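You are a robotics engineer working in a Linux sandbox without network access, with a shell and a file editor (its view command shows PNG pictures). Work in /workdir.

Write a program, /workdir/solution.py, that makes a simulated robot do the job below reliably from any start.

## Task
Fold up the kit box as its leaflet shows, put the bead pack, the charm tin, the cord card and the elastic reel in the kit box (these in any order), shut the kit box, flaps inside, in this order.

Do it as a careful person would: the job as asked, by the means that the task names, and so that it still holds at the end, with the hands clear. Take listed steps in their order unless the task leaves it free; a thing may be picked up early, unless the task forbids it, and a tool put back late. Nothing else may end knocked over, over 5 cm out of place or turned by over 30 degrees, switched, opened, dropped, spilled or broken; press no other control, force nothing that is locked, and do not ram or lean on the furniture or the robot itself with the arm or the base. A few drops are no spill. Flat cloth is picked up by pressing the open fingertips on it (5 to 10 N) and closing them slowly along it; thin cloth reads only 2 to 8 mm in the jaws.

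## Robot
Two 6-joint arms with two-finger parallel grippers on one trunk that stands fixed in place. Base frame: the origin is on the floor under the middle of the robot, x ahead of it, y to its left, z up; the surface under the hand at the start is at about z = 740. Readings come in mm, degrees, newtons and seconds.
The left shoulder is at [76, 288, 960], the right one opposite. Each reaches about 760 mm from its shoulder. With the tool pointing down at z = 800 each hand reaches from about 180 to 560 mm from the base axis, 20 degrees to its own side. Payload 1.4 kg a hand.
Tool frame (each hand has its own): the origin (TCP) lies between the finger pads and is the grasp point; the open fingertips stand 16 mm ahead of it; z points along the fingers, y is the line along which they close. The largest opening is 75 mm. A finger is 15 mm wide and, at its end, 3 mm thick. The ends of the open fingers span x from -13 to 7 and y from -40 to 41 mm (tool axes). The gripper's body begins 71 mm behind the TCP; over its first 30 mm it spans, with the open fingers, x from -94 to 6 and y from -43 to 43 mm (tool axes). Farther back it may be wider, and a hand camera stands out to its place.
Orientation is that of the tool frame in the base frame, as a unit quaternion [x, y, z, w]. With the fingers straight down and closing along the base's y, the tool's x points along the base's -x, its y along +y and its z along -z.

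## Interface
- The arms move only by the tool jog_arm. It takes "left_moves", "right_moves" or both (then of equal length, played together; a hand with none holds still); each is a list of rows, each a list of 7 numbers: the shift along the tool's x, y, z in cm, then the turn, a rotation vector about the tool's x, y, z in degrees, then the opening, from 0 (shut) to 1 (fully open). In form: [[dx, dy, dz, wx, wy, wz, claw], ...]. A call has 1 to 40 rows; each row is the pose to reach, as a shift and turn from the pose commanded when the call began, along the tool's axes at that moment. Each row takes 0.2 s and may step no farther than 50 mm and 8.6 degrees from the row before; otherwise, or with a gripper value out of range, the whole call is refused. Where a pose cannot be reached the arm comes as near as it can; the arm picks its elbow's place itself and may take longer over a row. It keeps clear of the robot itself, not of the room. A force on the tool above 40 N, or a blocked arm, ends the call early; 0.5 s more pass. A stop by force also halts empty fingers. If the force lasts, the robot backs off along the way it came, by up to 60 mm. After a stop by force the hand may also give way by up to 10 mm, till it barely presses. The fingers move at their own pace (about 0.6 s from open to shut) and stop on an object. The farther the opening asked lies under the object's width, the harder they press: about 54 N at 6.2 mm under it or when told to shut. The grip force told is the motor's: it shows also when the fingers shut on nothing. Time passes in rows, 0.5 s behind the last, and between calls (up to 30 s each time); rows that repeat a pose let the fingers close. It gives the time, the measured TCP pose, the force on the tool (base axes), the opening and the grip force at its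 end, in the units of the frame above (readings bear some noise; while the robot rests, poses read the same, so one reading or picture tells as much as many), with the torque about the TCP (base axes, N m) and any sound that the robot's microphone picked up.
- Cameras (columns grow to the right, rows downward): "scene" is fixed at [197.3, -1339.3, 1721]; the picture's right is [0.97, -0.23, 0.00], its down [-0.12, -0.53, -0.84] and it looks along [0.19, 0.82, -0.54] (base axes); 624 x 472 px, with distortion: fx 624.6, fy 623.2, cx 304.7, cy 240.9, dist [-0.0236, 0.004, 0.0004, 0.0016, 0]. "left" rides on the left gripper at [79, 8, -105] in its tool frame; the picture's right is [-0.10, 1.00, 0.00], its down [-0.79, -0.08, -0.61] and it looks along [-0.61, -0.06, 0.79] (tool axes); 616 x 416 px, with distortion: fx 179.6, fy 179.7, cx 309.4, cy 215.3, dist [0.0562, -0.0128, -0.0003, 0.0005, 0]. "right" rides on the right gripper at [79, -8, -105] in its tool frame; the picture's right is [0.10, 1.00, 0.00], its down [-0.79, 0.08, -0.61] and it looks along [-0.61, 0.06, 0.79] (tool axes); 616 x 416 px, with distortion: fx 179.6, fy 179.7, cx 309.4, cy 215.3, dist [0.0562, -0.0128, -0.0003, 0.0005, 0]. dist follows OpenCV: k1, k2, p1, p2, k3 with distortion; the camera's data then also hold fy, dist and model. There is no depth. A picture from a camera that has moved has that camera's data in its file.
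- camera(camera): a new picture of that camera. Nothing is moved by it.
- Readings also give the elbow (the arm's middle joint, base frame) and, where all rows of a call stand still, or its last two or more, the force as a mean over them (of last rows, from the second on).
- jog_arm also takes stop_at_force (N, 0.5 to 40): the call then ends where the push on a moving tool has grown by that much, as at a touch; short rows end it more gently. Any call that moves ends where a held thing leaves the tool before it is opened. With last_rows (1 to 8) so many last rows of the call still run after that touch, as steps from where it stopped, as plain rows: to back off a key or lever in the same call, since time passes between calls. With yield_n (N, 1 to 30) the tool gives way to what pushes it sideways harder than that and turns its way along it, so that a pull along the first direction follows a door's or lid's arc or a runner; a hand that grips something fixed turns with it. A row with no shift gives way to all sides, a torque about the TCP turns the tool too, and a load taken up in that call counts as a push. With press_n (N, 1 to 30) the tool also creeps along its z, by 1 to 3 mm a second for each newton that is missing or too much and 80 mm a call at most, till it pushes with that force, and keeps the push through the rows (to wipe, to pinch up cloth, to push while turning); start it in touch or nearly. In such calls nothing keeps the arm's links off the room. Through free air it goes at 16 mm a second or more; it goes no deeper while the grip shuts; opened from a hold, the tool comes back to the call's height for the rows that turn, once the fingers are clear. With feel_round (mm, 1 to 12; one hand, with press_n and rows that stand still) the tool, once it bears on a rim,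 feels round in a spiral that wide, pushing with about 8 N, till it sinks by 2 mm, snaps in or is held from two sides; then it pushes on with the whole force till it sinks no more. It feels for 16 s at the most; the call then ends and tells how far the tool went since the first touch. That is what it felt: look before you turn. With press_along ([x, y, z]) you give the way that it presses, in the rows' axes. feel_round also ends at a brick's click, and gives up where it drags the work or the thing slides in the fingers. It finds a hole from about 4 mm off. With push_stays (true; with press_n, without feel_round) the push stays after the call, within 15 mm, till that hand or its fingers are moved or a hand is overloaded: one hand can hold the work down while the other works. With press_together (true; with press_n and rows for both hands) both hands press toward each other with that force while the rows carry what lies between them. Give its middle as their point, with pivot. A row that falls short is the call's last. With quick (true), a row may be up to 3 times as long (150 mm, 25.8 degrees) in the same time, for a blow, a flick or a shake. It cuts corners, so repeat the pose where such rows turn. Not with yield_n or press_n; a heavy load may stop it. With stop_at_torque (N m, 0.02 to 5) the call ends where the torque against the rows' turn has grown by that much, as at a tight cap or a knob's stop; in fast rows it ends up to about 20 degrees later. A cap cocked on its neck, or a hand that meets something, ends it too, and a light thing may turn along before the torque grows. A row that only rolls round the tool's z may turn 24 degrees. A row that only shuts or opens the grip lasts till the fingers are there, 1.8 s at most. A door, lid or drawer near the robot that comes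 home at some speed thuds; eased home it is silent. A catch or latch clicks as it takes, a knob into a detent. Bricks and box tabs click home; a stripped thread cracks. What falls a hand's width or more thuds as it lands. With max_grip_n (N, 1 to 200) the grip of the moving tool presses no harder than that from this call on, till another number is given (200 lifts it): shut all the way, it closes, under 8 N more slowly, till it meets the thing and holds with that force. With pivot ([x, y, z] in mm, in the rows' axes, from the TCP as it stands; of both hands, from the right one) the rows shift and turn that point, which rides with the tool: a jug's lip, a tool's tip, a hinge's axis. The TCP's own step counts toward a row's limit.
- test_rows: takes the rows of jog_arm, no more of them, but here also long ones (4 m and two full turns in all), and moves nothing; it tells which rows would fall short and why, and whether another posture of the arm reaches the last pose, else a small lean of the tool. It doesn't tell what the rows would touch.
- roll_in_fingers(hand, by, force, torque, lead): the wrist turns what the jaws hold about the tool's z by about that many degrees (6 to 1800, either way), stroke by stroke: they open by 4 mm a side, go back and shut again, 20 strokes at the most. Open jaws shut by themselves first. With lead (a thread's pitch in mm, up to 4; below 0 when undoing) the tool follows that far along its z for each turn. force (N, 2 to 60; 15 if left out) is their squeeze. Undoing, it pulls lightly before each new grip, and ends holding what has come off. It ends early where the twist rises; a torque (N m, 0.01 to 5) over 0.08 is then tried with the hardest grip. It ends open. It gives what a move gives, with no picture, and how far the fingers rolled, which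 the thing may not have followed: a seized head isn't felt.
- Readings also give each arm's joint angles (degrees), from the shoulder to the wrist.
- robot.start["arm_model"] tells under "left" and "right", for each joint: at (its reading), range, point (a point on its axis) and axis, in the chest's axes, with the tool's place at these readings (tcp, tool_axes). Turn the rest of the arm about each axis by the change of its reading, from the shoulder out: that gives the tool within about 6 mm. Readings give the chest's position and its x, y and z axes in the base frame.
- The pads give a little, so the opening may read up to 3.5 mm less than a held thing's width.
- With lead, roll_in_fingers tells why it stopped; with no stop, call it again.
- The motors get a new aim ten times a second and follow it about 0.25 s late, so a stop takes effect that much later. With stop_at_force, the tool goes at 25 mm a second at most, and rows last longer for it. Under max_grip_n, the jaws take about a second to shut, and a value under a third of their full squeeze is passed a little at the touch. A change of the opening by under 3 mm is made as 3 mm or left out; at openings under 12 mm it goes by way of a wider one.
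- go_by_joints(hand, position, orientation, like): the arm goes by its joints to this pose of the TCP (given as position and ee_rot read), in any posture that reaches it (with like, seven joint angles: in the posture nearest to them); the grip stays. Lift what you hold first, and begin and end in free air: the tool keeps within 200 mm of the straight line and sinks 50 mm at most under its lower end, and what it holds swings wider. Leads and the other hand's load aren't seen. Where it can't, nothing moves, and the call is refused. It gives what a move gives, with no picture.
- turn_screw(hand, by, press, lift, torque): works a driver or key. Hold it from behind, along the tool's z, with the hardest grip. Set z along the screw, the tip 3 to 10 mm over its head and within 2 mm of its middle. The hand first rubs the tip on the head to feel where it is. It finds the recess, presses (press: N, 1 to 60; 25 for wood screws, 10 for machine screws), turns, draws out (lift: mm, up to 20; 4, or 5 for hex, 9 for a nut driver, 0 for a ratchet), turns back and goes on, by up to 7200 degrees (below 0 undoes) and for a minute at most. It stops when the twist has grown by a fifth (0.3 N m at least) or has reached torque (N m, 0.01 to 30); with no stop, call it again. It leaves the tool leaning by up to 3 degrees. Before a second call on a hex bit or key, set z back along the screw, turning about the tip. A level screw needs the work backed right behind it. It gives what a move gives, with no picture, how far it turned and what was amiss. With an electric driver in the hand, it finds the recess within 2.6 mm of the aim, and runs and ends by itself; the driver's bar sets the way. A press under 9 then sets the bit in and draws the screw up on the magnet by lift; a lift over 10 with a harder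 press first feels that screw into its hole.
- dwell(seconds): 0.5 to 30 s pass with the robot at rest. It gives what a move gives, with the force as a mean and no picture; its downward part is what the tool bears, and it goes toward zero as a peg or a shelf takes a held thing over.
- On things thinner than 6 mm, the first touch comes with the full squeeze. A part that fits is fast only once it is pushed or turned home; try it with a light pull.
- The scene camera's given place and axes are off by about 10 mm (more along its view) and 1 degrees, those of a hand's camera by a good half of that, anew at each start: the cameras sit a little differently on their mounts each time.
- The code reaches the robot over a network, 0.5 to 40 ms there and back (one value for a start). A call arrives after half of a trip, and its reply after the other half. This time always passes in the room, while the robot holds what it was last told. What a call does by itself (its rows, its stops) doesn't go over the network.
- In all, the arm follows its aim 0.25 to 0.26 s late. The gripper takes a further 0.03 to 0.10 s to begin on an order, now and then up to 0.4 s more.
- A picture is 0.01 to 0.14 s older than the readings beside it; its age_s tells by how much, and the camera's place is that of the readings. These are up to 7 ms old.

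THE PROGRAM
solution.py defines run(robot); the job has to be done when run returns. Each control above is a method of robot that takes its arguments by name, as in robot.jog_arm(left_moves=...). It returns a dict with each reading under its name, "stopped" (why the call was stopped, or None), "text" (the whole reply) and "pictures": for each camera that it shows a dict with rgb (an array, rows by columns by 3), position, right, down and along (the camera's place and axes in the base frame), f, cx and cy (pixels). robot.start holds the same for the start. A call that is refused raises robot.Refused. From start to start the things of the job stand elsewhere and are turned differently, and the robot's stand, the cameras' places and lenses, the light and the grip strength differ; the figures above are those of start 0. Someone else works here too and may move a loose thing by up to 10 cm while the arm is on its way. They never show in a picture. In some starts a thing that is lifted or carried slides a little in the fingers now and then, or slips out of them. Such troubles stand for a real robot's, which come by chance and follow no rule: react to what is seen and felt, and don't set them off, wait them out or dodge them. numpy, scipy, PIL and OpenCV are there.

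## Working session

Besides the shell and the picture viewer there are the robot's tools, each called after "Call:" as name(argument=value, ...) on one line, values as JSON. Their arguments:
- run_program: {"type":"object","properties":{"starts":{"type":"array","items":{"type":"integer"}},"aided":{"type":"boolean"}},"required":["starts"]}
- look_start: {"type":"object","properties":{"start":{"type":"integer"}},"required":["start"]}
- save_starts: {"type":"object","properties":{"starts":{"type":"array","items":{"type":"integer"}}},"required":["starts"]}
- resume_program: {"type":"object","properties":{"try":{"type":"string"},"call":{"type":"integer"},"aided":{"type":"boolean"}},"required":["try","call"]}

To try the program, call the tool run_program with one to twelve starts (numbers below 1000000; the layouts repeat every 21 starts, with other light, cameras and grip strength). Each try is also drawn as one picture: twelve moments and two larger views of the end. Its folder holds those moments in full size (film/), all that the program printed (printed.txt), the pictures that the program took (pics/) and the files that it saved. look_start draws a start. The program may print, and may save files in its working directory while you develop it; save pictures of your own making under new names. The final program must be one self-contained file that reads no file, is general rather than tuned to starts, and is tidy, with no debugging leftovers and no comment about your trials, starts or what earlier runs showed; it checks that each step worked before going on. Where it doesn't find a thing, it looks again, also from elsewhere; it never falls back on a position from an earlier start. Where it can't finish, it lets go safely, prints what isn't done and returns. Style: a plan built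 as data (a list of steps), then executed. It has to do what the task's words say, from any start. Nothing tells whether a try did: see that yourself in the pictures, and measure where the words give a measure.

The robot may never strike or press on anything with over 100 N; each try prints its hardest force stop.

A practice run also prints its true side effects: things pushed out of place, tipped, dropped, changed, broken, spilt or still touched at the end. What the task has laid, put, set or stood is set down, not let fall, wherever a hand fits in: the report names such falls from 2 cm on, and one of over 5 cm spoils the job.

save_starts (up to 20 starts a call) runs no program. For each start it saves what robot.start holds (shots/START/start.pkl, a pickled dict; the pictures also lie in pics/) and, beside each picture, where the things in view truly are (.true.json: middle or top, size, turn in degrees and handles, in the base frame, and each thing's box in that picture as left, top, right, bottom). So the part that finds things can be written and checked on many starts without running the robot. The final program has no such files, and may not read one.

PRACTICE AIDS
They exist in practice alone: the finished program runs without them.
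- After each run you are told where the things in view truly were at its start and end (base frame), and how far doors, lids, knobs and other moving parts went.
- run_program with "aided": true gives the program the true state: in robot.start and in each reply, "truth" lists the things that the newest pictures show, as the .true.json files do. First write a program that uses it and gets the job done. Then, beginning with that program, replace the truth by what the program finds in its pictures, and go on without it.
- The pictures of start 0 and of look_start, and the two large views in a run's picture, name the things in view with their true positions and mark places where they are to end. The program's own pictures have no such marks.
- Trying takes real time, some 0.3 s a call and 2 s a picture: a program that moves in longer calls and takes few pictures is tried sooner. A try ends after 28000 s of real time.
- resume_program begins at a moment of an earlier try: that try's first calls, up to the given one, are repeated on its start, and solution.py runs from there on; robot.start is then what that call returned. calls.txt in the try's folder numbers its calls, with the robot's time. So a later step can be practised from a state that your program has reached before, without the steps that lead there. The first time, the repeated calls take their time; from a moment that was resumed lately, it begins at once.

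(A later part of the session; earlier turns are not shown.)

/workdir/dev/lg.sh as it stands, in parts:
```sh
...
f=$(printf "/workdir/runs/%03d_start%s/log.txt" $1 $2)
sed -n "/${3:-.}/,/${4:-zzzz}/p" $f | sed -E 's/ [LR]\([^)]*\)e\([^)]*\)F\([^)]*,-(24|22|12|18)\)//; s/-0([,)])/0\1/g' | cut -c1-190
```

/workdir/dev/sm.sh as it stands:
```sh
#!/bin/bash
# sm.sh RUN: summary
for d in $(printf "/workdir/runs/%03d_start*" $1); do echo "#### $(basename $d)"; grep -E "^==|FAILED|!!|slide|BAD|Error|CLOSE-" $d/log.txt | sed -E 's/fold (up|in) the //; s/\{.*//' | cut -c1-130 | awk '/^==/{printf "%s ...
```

Call:
run_program(starts=[0,8,19,18,1,2], aided=true)

```text
start 0: the program ran to its end; ended at 144 s after 114 calls; force stops 1, the hardest at 40 N; side effects: none; picture: runs/052_start0/film.png
truly, at the start (base frame, mm): kit box middle [427.0, 132.0, 741.0], turned -103.0 degrees; bead pack middle [616.0, -187.0, 754.0], turned 91.0 degrees; kit box inside top [428.0, 132.0, 743.0], turned -103.0 degrees; charm tin middle [546.0, -188.0, 754.0], turned 91.0 degrees; cord card middle [471.0, -190.0, 754.0], turned 91.0 degrees; elastic reel middle [396.0, -191.0, 754.0], turned 91.0 degrees; kit box right front ear middle [315.0, 37.0, 741.0], turned to -0.0 degrees (shut 90.0, open 0.0); kit box front wall middle [343.0, 151.0, 741.0], turned to -0.0 degrees (shut 90.0, open 0.0); kit box wall top middle [319.0, 157.0, 741.0], turned to -0.0 degrees (shut 90.0, open 0.0); kit box inner wall middle [295.0, 162.0, 741.0], turned to 0.0 degrees (shut 90.0, open 0.0); kit box right side middle [401.0, 17.0, 741.0], turned to 0.0 degrees (shut 90.0, open 0.0); kit box right back ear middle [484.0, -1.0, 741.0], turned to 0.0 degrees (shut 90.0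, open 0.0); kit box back wall middle [510.0, 114.0, 741.0], turned to -0.0 degrees (shut 90.0, open 0.0); kit box left front ear middle [367.0, 267.0, 741.0], turned to -0.0 degrees (shut 90.0, open 0.0); kit box left side middle [453.0, 248.0, 741.0], turned to 0.0 degrees (shut 90.0, open 0.0); kit box left back ear middle [536.0, 229.0, 741.0], turned to 0.0 degrees (shut 90.0, open 0.0)
truly, at the end (base frame, mm): kit box middle [401.0, 92.0, 742.0], turned -87.0 degrees; bead pack middle [616.0, -187.0, 754.0], turned 91.0 degrees; kit box inside top [402.0, 92.0, 743.0], turned -87.0 degrees; charm tin middle [546.0, -188.0, 754.0], turned 91.0 degrees; cord card middle [471.0, -190.0, 754.0], turned 91.0 degrees; elastic reel middle [396.0, -191.0, 754.0], turned 91.0 degrees; kit box left side middle [396.0, 190.0, 763.0], turned to 85.6 degrees (shut 90.0, open 0.0); kit box right side middle [406.0, -25.0, 749.0], turned to 19.7 degrees (shut 90.0, open 0.0); kit box left front ear middle [308.0, 191.0, 763.0], turned to -10.1 degrees (shut 90.0, open 0.0); kit box left back ear middle [480.0, 199.0, 763.0], turned to -10.2 degrees (shut 90.0, open 0.0); kit box front wall middle [315.0, 88.0, 742.0], turned to 0.0 degrees (shut 90.0, open 0.0); kit box right front ear middle [318.0, -29.0, 749.0], turned to 0.0 degrees (shut 90.0, open 0.0); kit box right back ear middle [491.0, -20.0, 749.0], turned to 0.1 degrees (shut 90.0, open 0.0); kit box wall top middle [290.0, 87.0, 742.0], turned to -0.0 degrees (shut 90.0, open 0.0); kit box back wall middle [486.0, 96.0, 742.0], turned to -0.0 degrees (shut 90.0, open 0.0); kit box inner wall middle [266.0, 86.0, 742.0], turned to -0.0 degrees (shut 90.0, open 0.0)
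truly, parts that move: kit box right front ear turns from 90 (shut) to 0 (open) degrees: -0 at the start, -0 to -0 on the way, 0 at the end; kit box front wall turns from 90 (shut) to 0 (open) degrees: -0 at the start, -0 to -0 on the way, 0 at the end; kit box wall top turns from 90 (shut) to 0 (open) degrees: -0 at the start, -0 to -0 on the way, -0 at the end; kit box inner wall turns from 90 (shut) to 0 (open) degrees: 0 at the start, 0 to 0 on the way, -0 at the end; kit box right side turns from 90 (shut) to 0 (open) degrees: 0 at the start, 0 to 46.5 on the way, 19.7 at the end; kit box right back ear turns from 90 (shut) to 0 (open) degrees: 0 at the start, 0 to 0.1 on the way, 0.1 at the end; kit box back wall turns from 90 (shut) to 0 (open) degrees: -0 at the start, -0 to -0 on the way, -0 at the end; kit box left front ear turns from 90 (shut) to 0 (open) degrees: -0 at the start, -25.6 to -0 on the way, -10.1 at the end
fold up the right side: it stands at 4 degrees
fold up the right side: stopped in row 5 (right hand): the force on the tool passed its limit at 40 N (the rea
Giving up: stopped in row 5 (right hand): the force on the tool passed its limit at 40 N (the readings are fro

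start 8: the program ran to its end; ended at 113 s after 99 calls; force stops 0; side effects: none; picture: runs/052_start8/film.png
truly, at the start (base frame, mm): kit box middle [482.0, 84.0, 741.0], turned -111.0 degrees; bead pack middle [452.0, -125.0, 754.0], turned -101.0 degrees; kit box inside top [484.0, 84.0, 743.0], turned -111.0 degrees; charm tin middle [521.0, -138.0, 754.0], turned -101.0 degrees; cord card middle [594.0, -153.0, 754.0], turned -101.0 degrees; elastic reel middle [668.0, -167.0, 754.0], turned -101.0 degrees; kit box inner wall middle [357.0, 134.0, 741.0], turned to 0.0 degrees (shut 90.0, open 0.0); kit box wall top middle [379.0, 125.0, 741.0], turned to -0.0 degrees (shut 90.0, open 0.0); kit box front wall middle [402.0, 116.0, 741.0], turned to -0.0 degrees (shut 90.0, open 0.0); kit box right front ear middle [358.0, 6.0, 741.0], turned to -0.0 degrees (shut 90.0, open 0.0); kit box left front ear middle [443.0, 226.0, 741.0], turned to -0.0 degrees (shut 90.0, open 0.0); kit box right side middle [439.0, -26.0, 741.0], turned to 0.0 degrees (shut 90.0, open 0.0); kit box left side middle [525.0, 195.0, 741.0], turned to 0.0 degrees (shut 90.0, open 0.0); kit box back wall middle [562.0, 53.0, 741.0], turned to -0.0 degrees (shut 90.0, open 0.0); kit box right back ear middle [519.0, -56.0, 741.0], turned to 0.0 degrees (shut 90.0, open 0.0); kit box left back ear middle [605.0, 163.0, 741.0], turned to 0.0 degrees (shut 90.0, open 0.0)
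truly, at the end (base frame, mm): kit box middle [475.0, 80.0, 742.0], turned -110.0 degrees; bead pack middle [452.0, -125.0, 754.0], turned -101.0 degrees; kit box inside top [476.0, 79.0, 743.0], turned -110.0 degrees; charm tin middle [521.0, -139.0, 754.0], turned -101.0 degrees; cord card middle [594.0, -153.0, 754.0], turned -101.0 degrees; elastic reel middle [668.0, -167.0, 754.0], turned -101.0 degrees; kit box left side middle [508.0, 172.0, 763.0], turned to 86.3 degrees (shut 90.0, open 0.0); kit box right side middle [435.0, -32.0, 742.0], turned to 0.0 degrees (shut 90.0, open 0.0); kit box left front ear middle [427.0, 206.0, 763.0], turned to -11.8 degrees (shut 90.0, open 0.0); kit box right front ear middle [352.0, -2.0, 742.0], turned to 0.0 degrees (shut 90.0, open 0.0); kit box left back ear middle [589.0, 148.0, 763.0], turned to -11.9 degrees (shut 90.0, open 0.0); kit box front wall middle [394.0, 109.0, 742.0], turned to 0.0 degrees (shut 90.0, open 0.0); kit box back wall middle [556.0, 51.0, 742.0], turned to 0.0 degrees (shut 90.0, open 0.0); kit box wall top middle [370.0, 117.0, 742.0], turned to -0.0 degrees (shut 90.0, open 0.0); kit box right back ear middle [515.0, -60.0, 742.0], turned to 0.0 degrees (shut 90.0, open 0.0); kit box inner wall middle [347.0, 125.0, 742.0], turned to -0.0 degrees (shut 90.0, open 0.0)
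truly, parts that move: kit box inner wall turns from 90 (shut) to 0 (open) degrees: 0 at the start, 0 to 0 on the way, -0 at the end; kit box wall top turns from 90 (shut) to 0 (open) degrees: -0 at the start, -0 to -0 on the way, -0 at the end; kit box front wall turns from 90 (shut) to 0 (open) degrees: -0 at the start, -0 to -0 on the way, 0 at the end; kit box right front ear turns from 90 (shut) to 0 (open) degrees: -0 at the start, -0 to -0 on the way, 0 at the end; kit box left front ear turns from 90 (shut) to 0 (open) degrees: -0 at the start, -27.9 to -0 on the way, -11.8 at the end; kit box right side turns from 90 (shut) to 0 (open) degrees: 0 at the start, 0 to 6 on the way, 0 at the end; kit box left side turns from 90 (shut) to 0 (open) degrees: 0 at the start, 0 to 146.2 on the way, 86.3 at the end; kit box back wall turns from 90 (shut) to 0 (open) degrees: -0 at the start, -0 to -0 on the way, 0 at the end
fold up the right side: stopped in row 4 (right hand): the arm was blocked (hand on something outside); the co
fold up the right side: stopped in row 4 (right hand): the arm was blocked (hand on something outside); the co
Giving up: stopped in row 4 (right hand): the arm was blocked (hand on something outside); the commanded pose

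start 19: the program ran to its end; ended at 110 s after 93 calls; force stops 0; side effects: none; picture: runs/052_start19/film.png
truly, at the start (base frame, mm): kit box middle [462.0, 67.0, 741.0], turned -93.0 degrees; bead pack middle [333.0, -183.0, 754.0], turned -81.0 degrees; kit box inside top [464.0, 67.0, 743.0], turned -93.0 degrees; charm tin middle [402.0, -173.0, 754.0], turned -81.0 degrees; cord card middle [476.0, -162.0, 754.0], turned -81.0 degrees; elastic reel middle [550.0, -151.0, 754.0], turned -81.0 degrees; beige goods board middle [442.0, -167.0, 743.0], turned -81.0 degrees; kit box inner wall middle [327.0, 74.0, 741.0], turned to 0.0 degrees (shut 90.0, open 0.0); kit box wall top middle [351.0, 73.0, 741.0], turned to -0.0 degrees (shut 90.0, open 0.0); kit box front wall middle [376.0, 72.0, 741.0], turned to -0.0 degrees (shut 90.0, open 0.0); kit box right front ear middle [367.0, -46.0, 741.0], turned to -0.0 degrees (shut 90.0, open 0.0); kit box left front ear middle [381.0, 190.0, 741.0], turned to -0.0 degrees (shut 90.0, open 0.0); kit box right side middle [455.0, -51.0, 741.0], turned to 0.0 degrees (shut 90.0, open 0.0); kit box left side middle [469.0, 185.0, 741.0], turned to 0.0 degrees (shut 90.0, open 0.0); kit box right back ear middle [540.0, -56.0, 741.0], turned to 0.0 degrees (shut 90.0, open 0.0); kit box back wall middle [548.0, 62.0, 741.0], turned to -0.0 degrees (shut 90.0, open 0.0)
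truly, at the end (base frame, mm): kit box middle [457.0, 66.0, 742.0], turned -93.0 degrees; bead pack middle [333.0, -183.0, 754.0], turned -81.0 degrees; kit box inside top [459.0, 66.0, 743.0], turned -93.0 degrees; charm tin middle [402.0, -173.0, 754.0], turned -81.0 degrees; cord card middle [476.0, -162.0, 754.0], turned -81.0 degrees; elastic reel middle [550.0, -151.0, 754.0], turned -81.0 degrees; kit box left side middle [463.0, 184.0, 742.0], turned to 0.9 degrees (shut 90.0, open 0.0); kit box right side middle [450.0, -52.0, 742.0], turned to 0.0 degrees (shut 90.0, open 0.0); kit box left back ear middle [548.0, 179.0, 742.0], turned to 0.0 degrees (shut 90.0, open 0.0); kit box left front ear middle [376.0, 188.0, 742.0], turned to 0.0 degrees (shut 90.0, open 0.0); kit box back wall middle [542.0, 61.0, 742.0], turned to -0.0 degrees (shut 90.0, open 0.0); kit box front wall middle [371.0, 70.0, 742.0], turned to 0.0 degrees (shut 90.0, open 0.0); kit box right back ear middle [535.0, -57.0, 742.0], turned to 0.0 degrees (shut 90.0, open 0.0); kit box wall top middle [346.0, 72.0, 742.0], turned to -0.0 degrees (shut 90.0, open 0.0); kit box right front ear middle [363.0, -47.0, 742.0], turned to 0.0 degrees (shut 90.0, open 0.0); kit box inner wall middle [322.0, 73.0, 742.0], turned to -0.0 degrees (shut 90.0, open 0.0)
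truly, parts that move: kit box inner wall turns from 90 (shut) to 0 (open) degrees: 0 at the start, 0 to 0 on the way, -0 at the end; kit box wall top turns from 90 (shut) to 0 (open) degrees: -0 at the start, -0 to -0 on the way, -0 at the end; kit box front wall turns from 90 (shut) to 0 (open) degrees: -0 at the start, -0 to -0 on the way, 0 at the end; kit box right front ear turns from 90 (shut) to 0 (open) degrees: -0 at the start, -0 to -0 on the way, 0 at the end; kit box left front ear turns from 90 (shut) to 0 (open) degrees: -0 at the start, -0 to -0 on the way, 0 at the end; kit box right side turns from 90 (shut) to 0 (open) degrees: 0 at the start, 0 to 0 on the way, 0 at the end; kit box left side turns from 90 (shut) to 0 (open) degrees: 0 at the start, 0 to 15.3 on the way, 0.9 at the end; kit box right back ear turns from 90 (shut) to 0 (open) degrees: 0 at the start, 0 to 0 on the way, 0 at the end
fold up the left side: its edge slips off the finger
fold up the left side: it stands at 0 degrees
Giving up: it stands at 0 degrees. Not done: fold up the left side; fold up the right side; fold in the left b

start 18: the program ran to its end; ended at 78 s after 68 calls; force stops 0; side effects: none; picture: runs/052_start18/film.png
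truly, at the start (base frame, mm): kit box middle [410.0, 82.0, 741.0], turned -77.0 degrees; bead pack middle [577.0, -258.0, 754.0], turned 72.0 degrees; kit box inside top [412.0, 82.0, 743.0], turned -77.0 degrees; charm tin middle [511.0, -236.0, 754.0], turned 72.0 degrees; cord card middle [440.0, -213.0, 754.0], turned 72.0 degrees; elastic reel middle [369.0, -189.0, 754.0], turned 72.0 degrees; kit box inner wall middle [279.0, 51.0, 741.0], turned to -0.0 degrees (shut 90.0, open 0.0); kit box wall top middle [302.0, 56.0, 741.0], turned to -0.0 degrees (shut 90.0, open 0.0); kit box front wall middle [326.0, 62.0, 741.0], turned to -0.0 degrees (shut 90.0, open 0.0); kit box right front ear middle [352.0, -53.0, 741.0], turned to -0.0 degrees (shut 90.0, open 0.0); kit box left front ear middle [297.0, 176.0, 741.0], turned to -0.0 degrees (shut 90.0, open 0.0); kit box right side middle [437.0, -33.0, 741.0], turned to 0.0 degrees (shut 90.0, open 0.0); kit box left side middle [383.0, 197.0, 741.0], turned to 0.0 degrees (shut 90.0, open 0.0); beige goods board middle [473.0, -224.0, 743.0], turned 72.0 degrees; kit box back wall middle [493.0, 102.0, 741.0], turned to -0.0 degrees (shut 90.0, open 0.0); kit box right back ear middle [520.0, -13.0, 741.0], turned to 0.0 degrees (shut 90.0, open 0.0)
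truly, at the end (base frame, mm): kit box middle [404.0, 77.0, 742.0], turned -76.0 degrees; bead pack middle [577.0, -258.0, 754.0], turned 72.0 degrees; kit box inside top [406.0, 77.0, 743.0], turned -76.0 degrees; charm tin middle [511.0, -236.0, 754.0], turned 72.0 degrees; cord card middle [440.0, -213.0, 754.0], turned 72.0 degrees; elastic reel middle [369.0, -189.0, 754.0], turned 72.0 degrees; kit box left side middle [381.0, 172.0, 763.0], turned to 85.6 degrees (shut 90.0, open 0.0); kit box left front ear middle [295.0, 157.0, 763.0], turned to -10.5 degrees (shut 90.0, open 0.0); kit box front wall middle [321.0, 57.0, 742.0], turned to 0.1 degrees (shut 90.0, open 0.0); kit box wall top middle [296.0, 51.0, 742.0], turned to -0.0 degrees (shut 90.0, open 0.0); kit box right side middle [431.0, -37.0, 748.0], turned to 18.4 degrees (shut 90.0, open 0.0); kit box inner wall middle [273.0, 45.0, 742.0], turned to -0.0 degrees (shut 90.0, open 0.0); kit box left back ear middle [462.0, 197.0, 762.0], turned to -10.5 degrees (shut 90.0, open 0.0); kit box right back ear middle [514.0, -17.0, 748.0], turned to 0.0 degrees (shut 90.0, open 0.0); kit box back wall middle [487.0, 97.0, 742.0], turned to 0.0 degrees (shut 90.0, open 0.0); kit box right front ear middle [346.0, -57.0, 748.0], turned to 0.0 degrees (shut 90.0, open 0.0)
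truly, parts that move: kit box inner wall turns from 90 (shut) to 0 (open) degrees: -0 at the start, -0 to -0 on the way, -0 at the end; kit box wall top turns from 90 (shut) to 0 (open) degrees: -0 at the start, -0 to -0 on the way, -0 at the end; kit box front wall turns from 90 (shut) to 0 (open) degrees: -0 at the start, -0 to 0.1 on the way, 0.1 at the end; kit box right front ear turns from 90 (shut) to 0 (open) degrees: -0 at the start, -0 to -0 on the way, 0 at the end; kit box left front ear turns from 90 (shut) to 0 (open) degrees: -0 at the start, -26 to -0 on the way, -10.5 at the end; kit box right side turns from 90 (shut) to 0 (open) degrees: 0 at the start, 0 to 37.9 on the way, 18.4 at the end; kit box left side turns from 90 (shut) to 0 (open) degrees: 0 at the start, 0 to 145.4 on the way, 85.6 at the end; kit box back wall turns from 90 (shut) to 0 (open) degrees: -0 at the start, -0 to -0 on the way, 0 at the end
fold up the right side: a pose was out of reach
Giving up: a pose was out of reach. Not done: fold up the right side; fold in the left back ear; fold in the l
ws.items()}, push, gap, hold, **options)
    ~~~~~~~~^^^^^^^^^^^^^^^^^^^^^^^^^^^^^^^^^^^^^^^^^^^^^^^^^^^^^^^^^

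start 1: the program ran to its end; ended at 102 s after 78 calls; force stops 0; side effects: none; picture: runs/052_start1/film.png
truly, at the start (base frame, mm): kit box middle [422.0, 62.0, 741.0], turned -123.0 degrees; bead pack middle [338.0, -139.0, 754.0], turned -127.0 degrees; kit box inside top [423.0, 61.0, 743.0], turned -123.0 degrees; charm tin middle [393.0, -182.0, 754.0], turned -127.0 degrees; cord card middle [453.0, -227.0, 754.0], turned -127.0 degrees; elastic reel middle [512.0, -273.0, 754.0], turned -127.0 degrees; kit box wall top middle [329.0, 122.0, 741.0], turned to -0.0 degrees (shut 90.0, open 0.0); kit box front wall middle [350.0, 108.0, 741.0], turned to -0.0 degrees (shut 90.0, open 0.0); kit box inner wall middle [308.0, 135.0, 741.0], turned to 0.0 degrees (shut 90.0, open 0.0); kit box right front ear middle [284.0, 10.0, 741.0], turned to -0.0 degrees (shut 90.0, open 0.0); beige goods board middle [425.0, -206.0, 743.0], turned -127.0 degrees; kit box right side middle [358.0, -37.0, 741.0], turned to 0.0 degrees (shut 90.0, open 0.0); kit box left front ear middle [412.0, 209.0, 741.0], turned to -0.0 degrees (shut 90.0, open 0.0); kit box left side middle [486.0, 161.0, 741.0], turned to 0.0 degrees (shut 90.0, open 0.0); kit box back wall middle [494.0, 16.0, 741.0], turned to -0.0 degrees (shut 90.0, open 0.0); kit box right back ear middle [430.0, -83.0, 741.0], turned to 0.0 degrees (shut 90.0, open 0.0)
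truly, at the end (base frame, mm): kit box middle [376.0, 80.0, 742.0], turned -93.0 degrees; bead pack middle [338.0, -139.0, 754.0], turned -127.0 degrees; kit box inside top [378.0, 80.0, 743.0], turned -93.0 degrees; charm tin middle [393.0, -182.0, 754.0], turned -127.0 degrees; cord card middle [453.0, -227.0, 754.0], turned -127.0 degrees; elastic reel middle [512.0, -273.0, 754.0], turned -127.0 degrees; kit box left side middle [381.0, 178.0, 763.0], turned to 86.9 degrees (shut 90.0, open 0.0); kit box left front ear middle [294.0, 188.0, 763.0], turned to -12.9 degrees (shut 90.0, open 0.0); kit box front wall middle [291.0, 84.0, 742.0], turned to 0.2 degrees (shut 90.0, open 0.0); kit box wall top middle [266.0, 85.0, 742.0], turned to -0.0 degrees (shut 90.0, open 0.0); kit box right side middle [371.0, -38.0, 743.0], turned to 4.7 degrees (shut 90.0, open 0.0); kit box inner wall middle [241.0, 86.0, 742.0], turned to 0.0 degrees (shut 90.0, open 0.0); kit box left back ear middle [465.0, 179.0, 763.0], turned to -12.9 degrees (shut 90.0, open 0.0); kit box back wall middle [462.0, 76.0, 742.0], turned to 0.0 degrees (shut 90.0, open 0.0); kit box right back ear middle [456.0, -41.0, 743.0], turned to 0.4 degrees (shut 90.0, open 0.0); kit box right front ear middle [283.0, -34.0, 743.0], turned to 0.3 degrees (shut 90.0, open 0.0)
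truly, parts that move: kit box wall top turns from 90 (shut) to 0 (open) degrees: -0 at the start, -0 to -0 on the way, -0 at the end; kit box front wall turns from 90 (shut) to 0 (open) degrees: -0 at the start, -0 to 0.3 on the way, 0.2 at the end; kit box inner wall turns from 90 (shut) to 0 (open) degrees: 0 at the start, 0 to 0 on the way, 0 at the end; kit box right front ear turns from 90 (shut) to 0 (open) degrees: -0 at the start, -0 to 0.3 on the way, 0.3 at the end; kit box right side turns from 90 (shut) to 0 (open) degrees: 0 at the start, 0 to 18.6 on the way, 4.7 at the end; kit box left front ear turns from 90 (shut) to 0 (open) degrees: -0 at the start, -29.2 to -0 on the way, -12.9 at the end; kit box left side turns from 90 (shut) to 0 (open) degrees: 0 at the start, 0 to 146.9 on the way, 86.9 at the end; kit box back wall turns from 90 (shut) to 0 (open) degrees: -0 at the start, -0.1 to -0 on the way, 0 at the end
fold up the right side: a pose was out of reach
Giving up: a pose was out of reach. Not done: fold up the right side; fold in the left back ear; fold in the l
ws.items()}, push, gap, hold, **options)
    ~~~~~~~~^^^^^^^^^^^^^^^^^^^^^^^^^^^^^^^^^^^^^^^^^^^^^^^^^^^^^^^^^

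start 2: the program ran to its end; ended at 162 s after 123 calls; force stops 0; side effects: none; picture: runs/052_start2/film.png
truly, at the start (base frame, mm): kit box middle [410.0, 123.0, 741.0], turned -111.0 degrees; bead pack middle [255.0, -155.0, 754.0], turned -80.0 degrees; kit box inside top [411.0, 122.0, 743.0], turned -111.0 degrees; charm tin middle [324.0, -143.0, 754.0], turned -80.0 degrees; cord card middle [398.0, -129.0, 754.0], turned -80.0 degrees; elastic reel middle [472.0, -116.0, 754.0], turned -80.0 degrees; beige goods board middle [363.0, -136.0, 743.0], turned -80.0 degrees; kit box wall top middle [306.0, 163.0, 741.0], turned to -0.0 degrees (shut 90.0, open 0.0); kit box front wall middle [330.0, 154.0, 741.0], turned to -0.0 degrees (shut 90.0, open 0.0); kit box inner wall middle [284.0, 172.0, 741.0], turned to 0.0 degrees (shut 90.0, open 0.0); kit box right front ear middle [285.0, 45.0, 741.0], turned to -0.0 degrees (shut 90.0, open 0.0); kit box right side middle [367.0, 13.0, 741.0], turned to 0.0 degrees (shut 90.0, open 0.0); kit box left front ear middle [370.0, 265.0, 741.0], turned to -0.0 degrees (shut 90.0, open 0.0); kit box right back ear middle [446.0, -18.0, 741.0], turned to 0.0 degrees (shut 90.0, open 0.0); kit box left side middle [452.0, 233.0, 741.0], turned to 0.0 degrees (shut 90.0, open 0.0); kit box back wall middle [490.0, 92.0, 741.0], turned to -0.0 degrees (shut 90.0, open 0.0)
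truly, at the end (base frame, mm): kit box middle [380.0, 129.0, 742.0], turned -82.0 degrees; bead pack middle [255.0, -155.0, 754.0], turned -80.0 degrees; kit box inside top [382.0, 129.0, 743.0], turned -82.0 degrees; charm tin middle [324.0, -143.0, 754.0], turned -80.0 degrees; cord card middle [398.0, -129.0, 754.0], turned -80.0 degrees; elastic reel middle [472.0, -116.0, 754.0], turned -80.0 degrees; kit box left side middle [366.0, 226.0, 763.0], turned to 86.2 degrees (shut 90.0, open 0.0); kit box right side middle [398.0, 12.0, 743.0], turned to 4.8 degrees (shut 90.0, open 0.0); kit box left front ear middle [279.0, 218.0, 763.0], turned to -11.7 degrees (shut 90.0, open 0.0); kit box right front ear middle [311.0, -1.0, 743.0], turned to 0.3 degrees (shut 90.0, open 0.0); kit box right back ear middle [482.0, 25.0, 743.0], turned to 0.3 degrees (shut 90.0, open 0.0); kit box left back ear middle [449.0, 243.0, 763.0], turned to -11.8 degrees (shut 90.0, open 0.0); kit box front wall middle [296.0, 116.0, 742.0], turned to 0.3 degrees (shut 90.0, open 0.0); beige goods board middle [363.0, -136.0, 743.0], turned -80.0 degrees; kit box back wall middle [465.0, 141.0, 742.0], turned to 0.0 degrees (shut 90.0, open 0.0); kit box wall top middle [271.0, 113.0, 742.0], turned to 0.0 degrees (shut 90.0, open 0.0)
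truly, parts that move: kit box wall top turns from 90 (shut) to 0 (open) degrees: -0 at the start, -0 to -0 on the way, 0 at the end; kit box front wall turns from 90 (shut) to 0 (open) degrees: -0 at the start, -0 to 0.3 on the way, 0.3 at the end; kit box inner wall turns from 90 (shut) to 0 (open) degrees: 0 at the start, 0 to 0 on the way, 0 at the end; kit box right front ear turns from 90 (shut) to 0 (open) degrees: -0 at the start, -0 to 0.3 on the way, 0.3 at the end; kit box right side turns from 90 (shut) to 0 (open) degrees: 0 at the start, 0 to 17.2 on the way, 4.8 at the end; kit box left front ear turns from 90 (shut) to 0 (open) degrees: -0 at the start, -27.9 to -0 on the way, -11.7 at the end; kit box right back ear turns from 90 (shut) to 0 (open) degrees: 0 at the start, 0 to 0.3 on the way, 0.3 at the end; kit box left side turns from 90 (shut) to 0 (open) degrees: 0 at the start, 0 to 146.6 on the way, 86.2 at the end
fold up the right side: it stands at 0 degrees
fold up the right side: it stands at 4 degrees
Giving up: it stands at 4 degrees. Not done: fold up the right side; fold in the left back ear; fold in the le
```

```bash
cd /workdir; dev/sm.sh 52
```

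```text
#### 052_start0
[0 @14] [1 @51]
      slide 422,131,-101 -> 407,86,-86 of 407,86,-86 [('left', 270, 10, 10)]
      FAILED it stands at 4 degrees
   111 p1529 L(-29,-4,10)e(1,-4,8)F(0,0,-22) R(148,2,4)e(18,2,3)F(0,0,-2) !! stopped in row 5 (right hand): the force on the tool pas
      FAILED stopped in row 5 (right hand): the force on the tool passed its limit at 40 N (the readings are from after the stop); th
[end @114]
== end @114 144s real 662s {rfe=0, fw=0, wt=-0, iw=-0, RS=19, rbe=0, bw=-0, lfe=-10, LS=85, lbe=-10, lw=0, rw=0, lid=0}
#### 052_start1
[0 @14] [1 @51]
      slide 414,61,-122 -> 384,76,-92 of 384,76,-92 [('left', 270, 10, 10)]
   75 <genexpr>/raise_edg L(-30,-3,4)e(0,-3,3)F(6,0,-24) R(139,-2,18)e(10,-2,-12)F(-11,0,-4) !! right hand out of reach, approached a
      FAILED a pose was out of reach
   77 let_go/rise L(-33,-25,-7)e(-2,-16,-107) R(61,2,52)e(-71,4,-48) RS=5 box(-1,-9,-1;-0;t0) !! left hand out of reach, approached a
      FAILED a pose was out of reach
   78 <module>/rise L(-47,-62,16)e(-15,-45,-123) R(68,0,81)e(7,-6,-59) box(-2,-14,0;-0;t0) !! left hand out of reach, approached as f
      FAILED a pose was out of reach
[end @78]
== end @78 102s real 449s {wt=-0, fw=0, iw=0, rfe=0, RS=4, lfe=-12, LS=86, bw=0, rbe=0, rw=0, lbe=-12, lid=0, lw=0}
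#### 052_start18
      look@14 BAD n10 fit28,68 place(450,100,0) 
[0 @14] [1 @50]
   65 <genexpr>/raise_edg L(-35,-3,4)e(-5,-3,3)F(6,0,-19) R(130,-3,30)e(3,0,-0)F(-12,0,-4) RS=38 !! right hand out of reach, approach
      FAILED a pose was out of reach
   67 let_go/rise L(-42,-16,-10)e(-5,-8,-110) R(110,-7,28)e(-12,-4,-72) RS=23 !! left hand out of reach, approached as far as the arm
      FAILED a pose was out of reach
   68 <module>/rise L(-62,-53,4)e(-25,-46,-136) R(56,-6,68)e(-53,-4,-72) RS=18 box(-2,-3,0;1;t0) !! left hand out of reach, approache
      FAILED a pose was out of reach
[end @68]
== end @68 78s real 345s {iw=-0, wt=-0, fw=0, rfe=0, lfe=-10, RS=18, LS=85, bw=0, rbe=0, lbe=-10, lw=0, lid=-0}
#### 052_start19
      look@14 BAD n10 fit23,67 place(450,100,0) 
      look@14 BAD n10 fit11,79 place(450,100,0) 
[0 @14]
      FAILED its edge slips off the finger
      FAILED it stands at 0 degrees
[end @93]
== end @93 110s real 507s {iw=-0, wt=-0, fw=0, rfe=0, lfe=0, RS=0, LS=0, rbe=0, bw=-0, lbe=0}
#### 052_start2
[0 @14] [1 @50]
      slide 404,121,-110 -> 389,121,-80 of 389,121,-80 [('left', 270, 10, 10)]
      FAILED it stands at 0 degrees
      FAILED it stands at 4 degrees
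[end @123]
== end @123 162s real 735s {wt=0, fw=0, iw=0, rfe=0, RS=4, lfe=-11, rbe=0, LS=86, bw=0, lbe=-11, rw=0, lw=0, lid=0}
#### 052_start8
[0 @14] [1 @51]
   75 <genexpr>/raise_edg L(-31,2,13)e(-1,2,12)F(8,0,-24) R(147,-28,1)e(7,1,-1)F(-9,0,-0) !! stopped in row 4 (right hand): the arm w
      FAILED stopped in row 4 (right hand): the arm was blocked (hand on something outside); the commanded pose is now the measured o
   96 <genexpr>/raise_edg L(-30,0,14)e(0,0,12)F(7,0,-24) R(146,-26,1)e(6,1,-2)F(-9,0,-0) !! stopped in row 4 (right hand): the arm wa
      FAILED stopped in row 4 (right hand): the arm was blocked (hand on something outside); the commanded pose is now the measured o
[end @99]
== end @99 113s real 565s {iw=-0, wt=-0, fw=0, rfe=0, lfe=-11, RS=0, LS=86, bw=0, rbe=0, lbe=-11, rw=0}
```

```bash
cd /workdir && for s in 19 2 8 18 1 0; do echo "### $s"; grep -E "raise_edg|team@" runs/052_start$s/log.txt | sed -E 's/<genexpr>\/raise_edg//; s/-0([,)])/0\1/g' | sed -E 's/ [LR]\([^)]*\)e\([^)]*\)F\([^)]*,-(24|23|22|21|20|19)\)//' | cut -c1-110 | head -$([ $s = 19 ] && echo 17 || echo 24); done
```

```text
### 19
   team@14 [('l', ['left side', 0, 12, 1]), ('r', [[30, 0], 0, 32, 10, -1])] margin 11
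20  L(-149,-1,7)e(0,-1,1) R(32,-4,5)e(2,-4,4)F(0,0,-16)
21  L(-148,-3,2)e(-1,-3,2)F(0,0,-2) R(32,-4,5)e(2,-4,4)F(0,0,-16)
22  L(-138,-3,2)e(3,-3,2)F(4,0,-2) R(31,-3,6)e(1,-3,4)F(-2,0,-16)
23  L(-137,-3,3)e(1,0,1)F(12,0,0) R(31,-2,6)e(1,-2,5)F(-6,0,-16)
24  L(-137,-3,7)e(0,1,0)F(12,0,0) R(31,-2,6)e(1,-2,5)F(-6,0,-16) LS=6
25  L(-136,-3,12)e(1,0,0)F(12,0,0) R(31,-2,6)e(1,-2,5)F(-6,0,-16) LS=13
26  L(-52,6,18)e(83,9,0)F(13,0,-1) R(31,-2,6)e(1,-2,5)F(-6,0,-16) LS=0
27  L(-148,4,42)e(2,4,0) R(33,-3,5)e(3,-3,3)F(0,0,-16)
28  L(-147,-1,5)e(2,-1,-1) R(33,-3,5)e(3,-3,3)F(0,0,-16)
29  L(-148,-1,2)e(-1,-1,2)F(0,0,-2) R(33,-3,5)e(3,-3,3)F(0,0,-16)
30  L(-137,-1,2)e(4,-1,2)F(4,0,-2) R(32,-3,6)e(2,-3,4)F(-2,0,-16)
31  L(-137,0,4)e(0,1,1)F(14,0,0) R(31,-2,6)e(1,-2,5)F(-7,0,-16)
32  L(-137,-1,6)e(0,0,-1)F(14,0,0) R(31,-2,6)e(1,-2,5)F(-7,0,-16) LS=4
33  L(-136,-1,13)e(0,0,0)F(14,0,0) R(31,-2,6)e(1,-2,5)F(-7,0,-16) LS=14
34  L(-40,2,21)e(95,3,2)F(15,0,-1) R(31,-2,6)e(1,-2,5)F(-7,0,-16) LS=0
35  L(-149,3,39)e(1,3,-2) R(34,-5,4)e(4,-5,2)F(0,0,-16)
### 2
   team@14 [('l', ['left side', 0, 12, 1]), ('r', [[30, 0], 0, 32, 10, 1])] margin 11
20  L(-150,0,4)e(-1,0,-2) R(35,-3,7)e(5,-3,6)F(0,0,-13)
21  L(-148,-3,0)e(-2,-3,0)F(0,0,-2) R(35,-3,7)e(5,-3,6)F(0,0,-13)
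22  L(-140,-2,0)e(1,-2,0)F(4,0,-2) R(33,-4,8)e(3,-4,6)F(-2,0,-13)
23  L(-139,-4,1)e(0,-2,1)F(12,0,0) R(33,-3,8)e(3,-3,7)F(-6,0,-13)
24  L(-139,-4,5)e(0,-2,-1)F(12,0,0) R(33,-3,8)e(3,-3,7)F(-6,0,-13) LS=5
25  L(-139,-3,10)e(0,-1,-1)F(12,0,0) R(33,-3,8)e(3,-3,7)F(-6,0,-13) LS=12
26  L(-137,-2,16)e(0,0,-1)F(13,0,-1) R(33,-3,8)e(3,-3,7)F(-6,0,-13) LS=20
27  L(-134,-2,22)e(0,0,-1)F(12,0,-3) R(33,-3,8)e(3,-3,7)F(-6,0,-13) LS=28
28  L(-132,-2,24)e(-2,0,-5)F(12,0,-4) R(33,-3,8)e(3,-3,7)F(-6,0,-13) LS=32
29  L(-147,0,30)e(0,0,1) R(35,-1,7)e(5,-1,6)F(0,0,-13) LS=11
   team@59 [('r', ['right side', 0, 24, -1]), ('l', [[-30, 0], -180, 32, 10, 1])] margin 10
65  R(147,-3,5)e(-2,-3,-1)
66  R(147,-4,2)e(0,-4,2)F(0,0,-2)
67  R(138,-3,2)e(-3,-3,2)F(-4,0,-2)
68  R(138,-2,3)e(1,0,0)F(-12,0,0)
69  R(139,-3,5)e(1,-1,-3)F(-12,0,0) RS=3
70  R(138,-3,10)e(1,0,-4)F(-12,0,0) RS=10
71  R(137,-3,15)e(2,0,-4)F(-12,0,-1) RS=16
72  R(137,-3,17)e(5,0,-8)F(-12,0,-2) RS=17
73  R(38,-2,21)e(-91,0,-10)F(-12,0,-4) RS=1
74  R(144,1,52)e(2,1,-5)
   team@91 [('r', ['right side', 0, 24, -1]), ('l', [[-30, 0], -180, 32, 10, 1])] margin 10
97  R(150,1,2)e(1,1,-4)
### 8
   team@14 [('l', ['left side', 0, 24, 1]), ('r', [[30, 0], 0, 32, 10, -1])] margin 11
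20  L(-146,2,6)e(3,2,0) R(33,-2,9)e(3,-2,8)F(0,0,-14)
21  L(-144,-1,2)e(3,-1,2)F(0,0,-2) R(33,-2,9)e(3,-2,7)F(0,0,-14)
22  L(-138,0,3)e(2,0,3)F(5,0,-2) R(32,-1,9)e(2,-1,7)F(-2,0,-14)
23  L(-139,-1,3)e(-1,-1,0)F(12,0,0) R(32,0,9)e(2,0,8)F(-6,0,-14)
24  L(-139,0,5)e(-1,0,-3)F(12,0,0) R(32,0,9)e(2,0,8)F(-6,0,-14) LS=3
25  L(-138,-1,11)e(-1,-1,-2)F(12,0,0) R(32,0,9)e(2,0,8)F(-6,0,-14) LS=11
26  L(-137,-1,16)e(-1,-1,-3)F(13,0,-1) R(32,0,9)e(2,0,8)F(-6,0,-14) LS=17
27  L(-134,-1,24)e(-1,-1,-2)F(12,0,-3) R(32,0,9)e(2,0,8)F(-6,0,-14) LS=26
28  L(-132,-1,26)e(-4,-1,-5)F(12,0,-4) R(32,-1,9)e(2,-1,8)F(-6,0,-14) LS=30
29  L(-147,-2,26)e(0,-2,-3) R(33,-2,9)e(3,-2,7)F(0,0,-14) LS=10
   team@51 [('r', ['right side', 25, 35, -1]), ('l', [[-30, 0], -180, 32, 10, 1])] margin 6
58  R(149,-26,7)e(0,-1,1)
59  R(148,-27,4)e(1,-2,4)F(0,0,-2)
60  R(140,-28,3)e(-1,-3,3)F(-5,0,-2)
61  R(140,-27,3)e(1,0,0)F(-9,0,0)
62  R(141,-27,7)e(1,0,-2)F(-9,0,0) RS=6
63  R(90,-23,25)e(-48,4,11)F(-9,0,0) RS=-0
64  R(153,-26,33)e(1,-1,-1)
65  R(145,-24,9)e(-3,1,3)
66  R(147,-26,4)e(0,-1,4)F(0,0,-2)
67  R(140,-27,3)e(0,-2,3)F(-5,0,-2)
68  R(140,-27,3)e(0,1,0)F(-9,0,0)
69  R(141,-27,7)e(1,0,-2)F(-9,0,0) RS=6
### 18
   team@14 [('l', ['left side', 0, 12, 1]), ('r', [[30, 0], 0, 32, 10, -1])] margin 11
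20  L(-149,-1,5)e(0,-1,-1)
21  L(-150,-4,-1)e(-3,-4,-1)F(0,0,-2)
22  L(-138,-3,0)e(2,-3,0)F(4,0,-2)
23  L(-138,-3,1)e(1,0,1)F(12,0,0)
24  L(-138,-3,5)e(0,0,-1)F(12,0,0) LS=6
25  L(-138,-3,9)e(0,0,-2)F(12,0,0) LS=11
26  L(-137,-3,14)e(-1,0,-3)F(12,0,-1) LS=17
27  L(-135,-3,19)e(-2,0,-4)F(12,0,-2) LS=24
28  L(-132,-3,24)e(-3,0,-5)F(11,0,-4) LS=31
29  L(-147,-1,28)e(0,-1,-1) LS=10
   team@50 [('r', ['right side', 0, 12, -1]), ('l', [[-30, 0], -180, 32, 10, 1])] margin 11
57  R(148,-1,6)e(0,-1,0)
58  R(148,-4,1)e(1,-4,1)F(0,0,-2)
59  R(136,-3,2)e(-4,-3,2)F(-4,0,-2)
60  R(137,-2,3)e(0,1,1)F(-12,0,0)
61  R(137,-3,7)e(0,0,0)F(-12,0,0) RS=7
62  R(136,-3,12)e(1,0,-1)F(-12,0,0) RS=14
63  R(135,-3,17)e(1,0,-2)F(-13,0,-1) RS=20
64  R(131,-2,26)e(0,0,1)F(-12,0,-3) RS=33
65  R(130,-3,30)e(3,0,0)F(-12,0,-4) RS=38 !! right hand out of reach, approached as far as the arm can: row 3 
### 1
   team@14 [('l', ['left side', 0, 24, 1]), ('r', [[30, 0], 0, 32, 10, 1])] margin 11
20  L(-146,-2,5)e(3,-2,-1) R(36,-5,6)e(6,-5,4)F(0,0,-13)
21  L(-144,-4,1)e(2,-4,1)F(0,0,-2) R(36,-5,6)e(6,-5,4)F(0,0,-13)
22  L(-136,-3,2)e(4,-3,2)F(4,0,-2) R(35,-5,6)e(5,-5,5)F(-2,0,-13)
23  L(-136,-3,2)e(1,-1,0)F(12,0,0) R(35,-4,6)e(5,-4,5)F(-6,0,-13)
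24  L(-136,-2,7)e(0,1,-1)F(12,0,0) R(35,-4,6)e(5,-4,5)F(-6,0,-13) LS=5
25  L(-136,-2,11)e(0,1,-1)F(12,0,0) R(35,-4,6)e(5,-4,5)F(-6,0,-13) LS=12
26  L(-135,-2,17)e(-1,1,-1)F(13,0,-1) R(35,-3,6)e(5,-3,5)F(-6,0,-13) LS=18
27  L(-131,-2,25)e(-1,1,0)F(12,0,-3) R(35,-3,6)e(5,-3,5)F(-6,0,-13) LS=28
28  L(-84,1,13)e(43,4,-18)F(12,0,-4) R(31,-4,6)e(1,-4,5)F(-6,0,-13) LS=11 box(-4,0,0;0;t0)
29  L(-140,2,58)e(1,2,1) R(32,-3,5)e(2,-3,4)F(0,0,-13) box(-5,0,0;0;t0)
   team@61 [('r', ['right side', 0, 12, -1]), ('l', [[-30, 0], -180, 32, 10, 1])] margin 11
67  R(149,0,6)e(0,0,0)
68  R(150,-2,1)e(3,-2,1)F(0,0,-2)
69  R(139,-1,1)e(-2,-1,1)F(-4,0,-2)
70  R(139,0,1)e(0,0,0)F(-12,0,0)
71  R(139,-1,4)e(1,0,-3)F(-12,0,0) RS=4
72  R(139,-1,9)e(1,0,-3)F(-11,0,0) RS=11
73  R(138,-1,14)e(2,0,-4)F(-11,0,-1) RS=15
74  R(137,-1,17)e(4,0,-7)F(-11,0,-2) RS=18
75  R(139,-2,18)e(10,-2,-12)F(-11,0,-4) !! right hand out of reach, approached as far as the arm can: row 3 (r
### 0
   team@14 [('l', ['left side', 0, 12, 1]), ('r', [[30, 0], 0, 32, 10, -1])] margin 11
20  L(-149,-2,7)e(0,-2,1) R(38,1,8)e(8,1,6)F(0,0,-15)
21  L(-147,-4,0)e(-1,-4,0)F(0,0,-2) R(38,1,8)e(8,1,6)F(0,0,-15)
22  L(-138,-3,1)e(3,-3,1)F(4,0,-2) R(38,0,8)e(8,0,6)F(-2,0,-15)
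23  L(-137,-3,2)e(0,0,1)F(12,0,0) R(38,0,8)e(8,0,6)F(-6,0,-15)
24  L(-137,-3,5)e(0,0,-1)F(12,0,0) R(38,0,8)e(8,0,6)F(-6,0,-15) LS=4
25  L(-136,-2,9)e(0,1,-2)F(12,0,0) R(37,0,8)e(7,0,7)F(-6,0,-15) LS=10
26  L(-135,-2,15)e(0,1,-3)F(13,0,-1) R(38,0,8)e(8,0,6)F(-6,0,-15) LS=17
27  L(-132,-2,22)e(0,1,-1)F(12,0,-3) R(37,0,8)e(7,0,7)F(-6,0,-15) LS=27
28  L(-129,-2,26)e(-1,1,-3)F(12,0,-4) R(38,0,8)e(8,0,6)F(-6,0,-15) LS=34
29  L(-148,-4,25)e(-1,-4,-3) R(38,1,8)e(8,1,6)F(0,0,-15) LS=12
   team@61 [('r', ['right side', 0, 24, -1]), ('l', [[-30, 0], -180, 32, 10, 1])] margin 10
67  R(150,-1,5)e(2,-1,-1)
68  R(151,-3,0)e(4,-3,0)F(0,0,-2)
69  R(139,-3,0)e(-2,-3,0)F(-5,0,-2)
70  R(140,-4,-1)e(1,-1,0)F(-12,0,0)
71  R(140,-5,2)e(1,-2,-3)F(-12,0,0) RS=4
72  R(140,-5,7)e(2,-3,-3)F(-12,0,0) RS=11
73  R(140,-6,11)e(3,-3,-6)F(-12,0,-1) RS=15
74  R(140,-6,14)e(6,-3,-9)F(-12,0,-2) RS=18
75  R(140,-6,16)e(10,-3,-12)F(-12,0,-4) RS=20
76  R(148,1,28)e(1,1,0) RS=5
   team@94 [('r', ['right side', 0, 24, -1]), ('l', [[-30, 0], -180, 32, 10, 1])] margin 10
100  R(151,-1,4)e(3,-1,-2)
```

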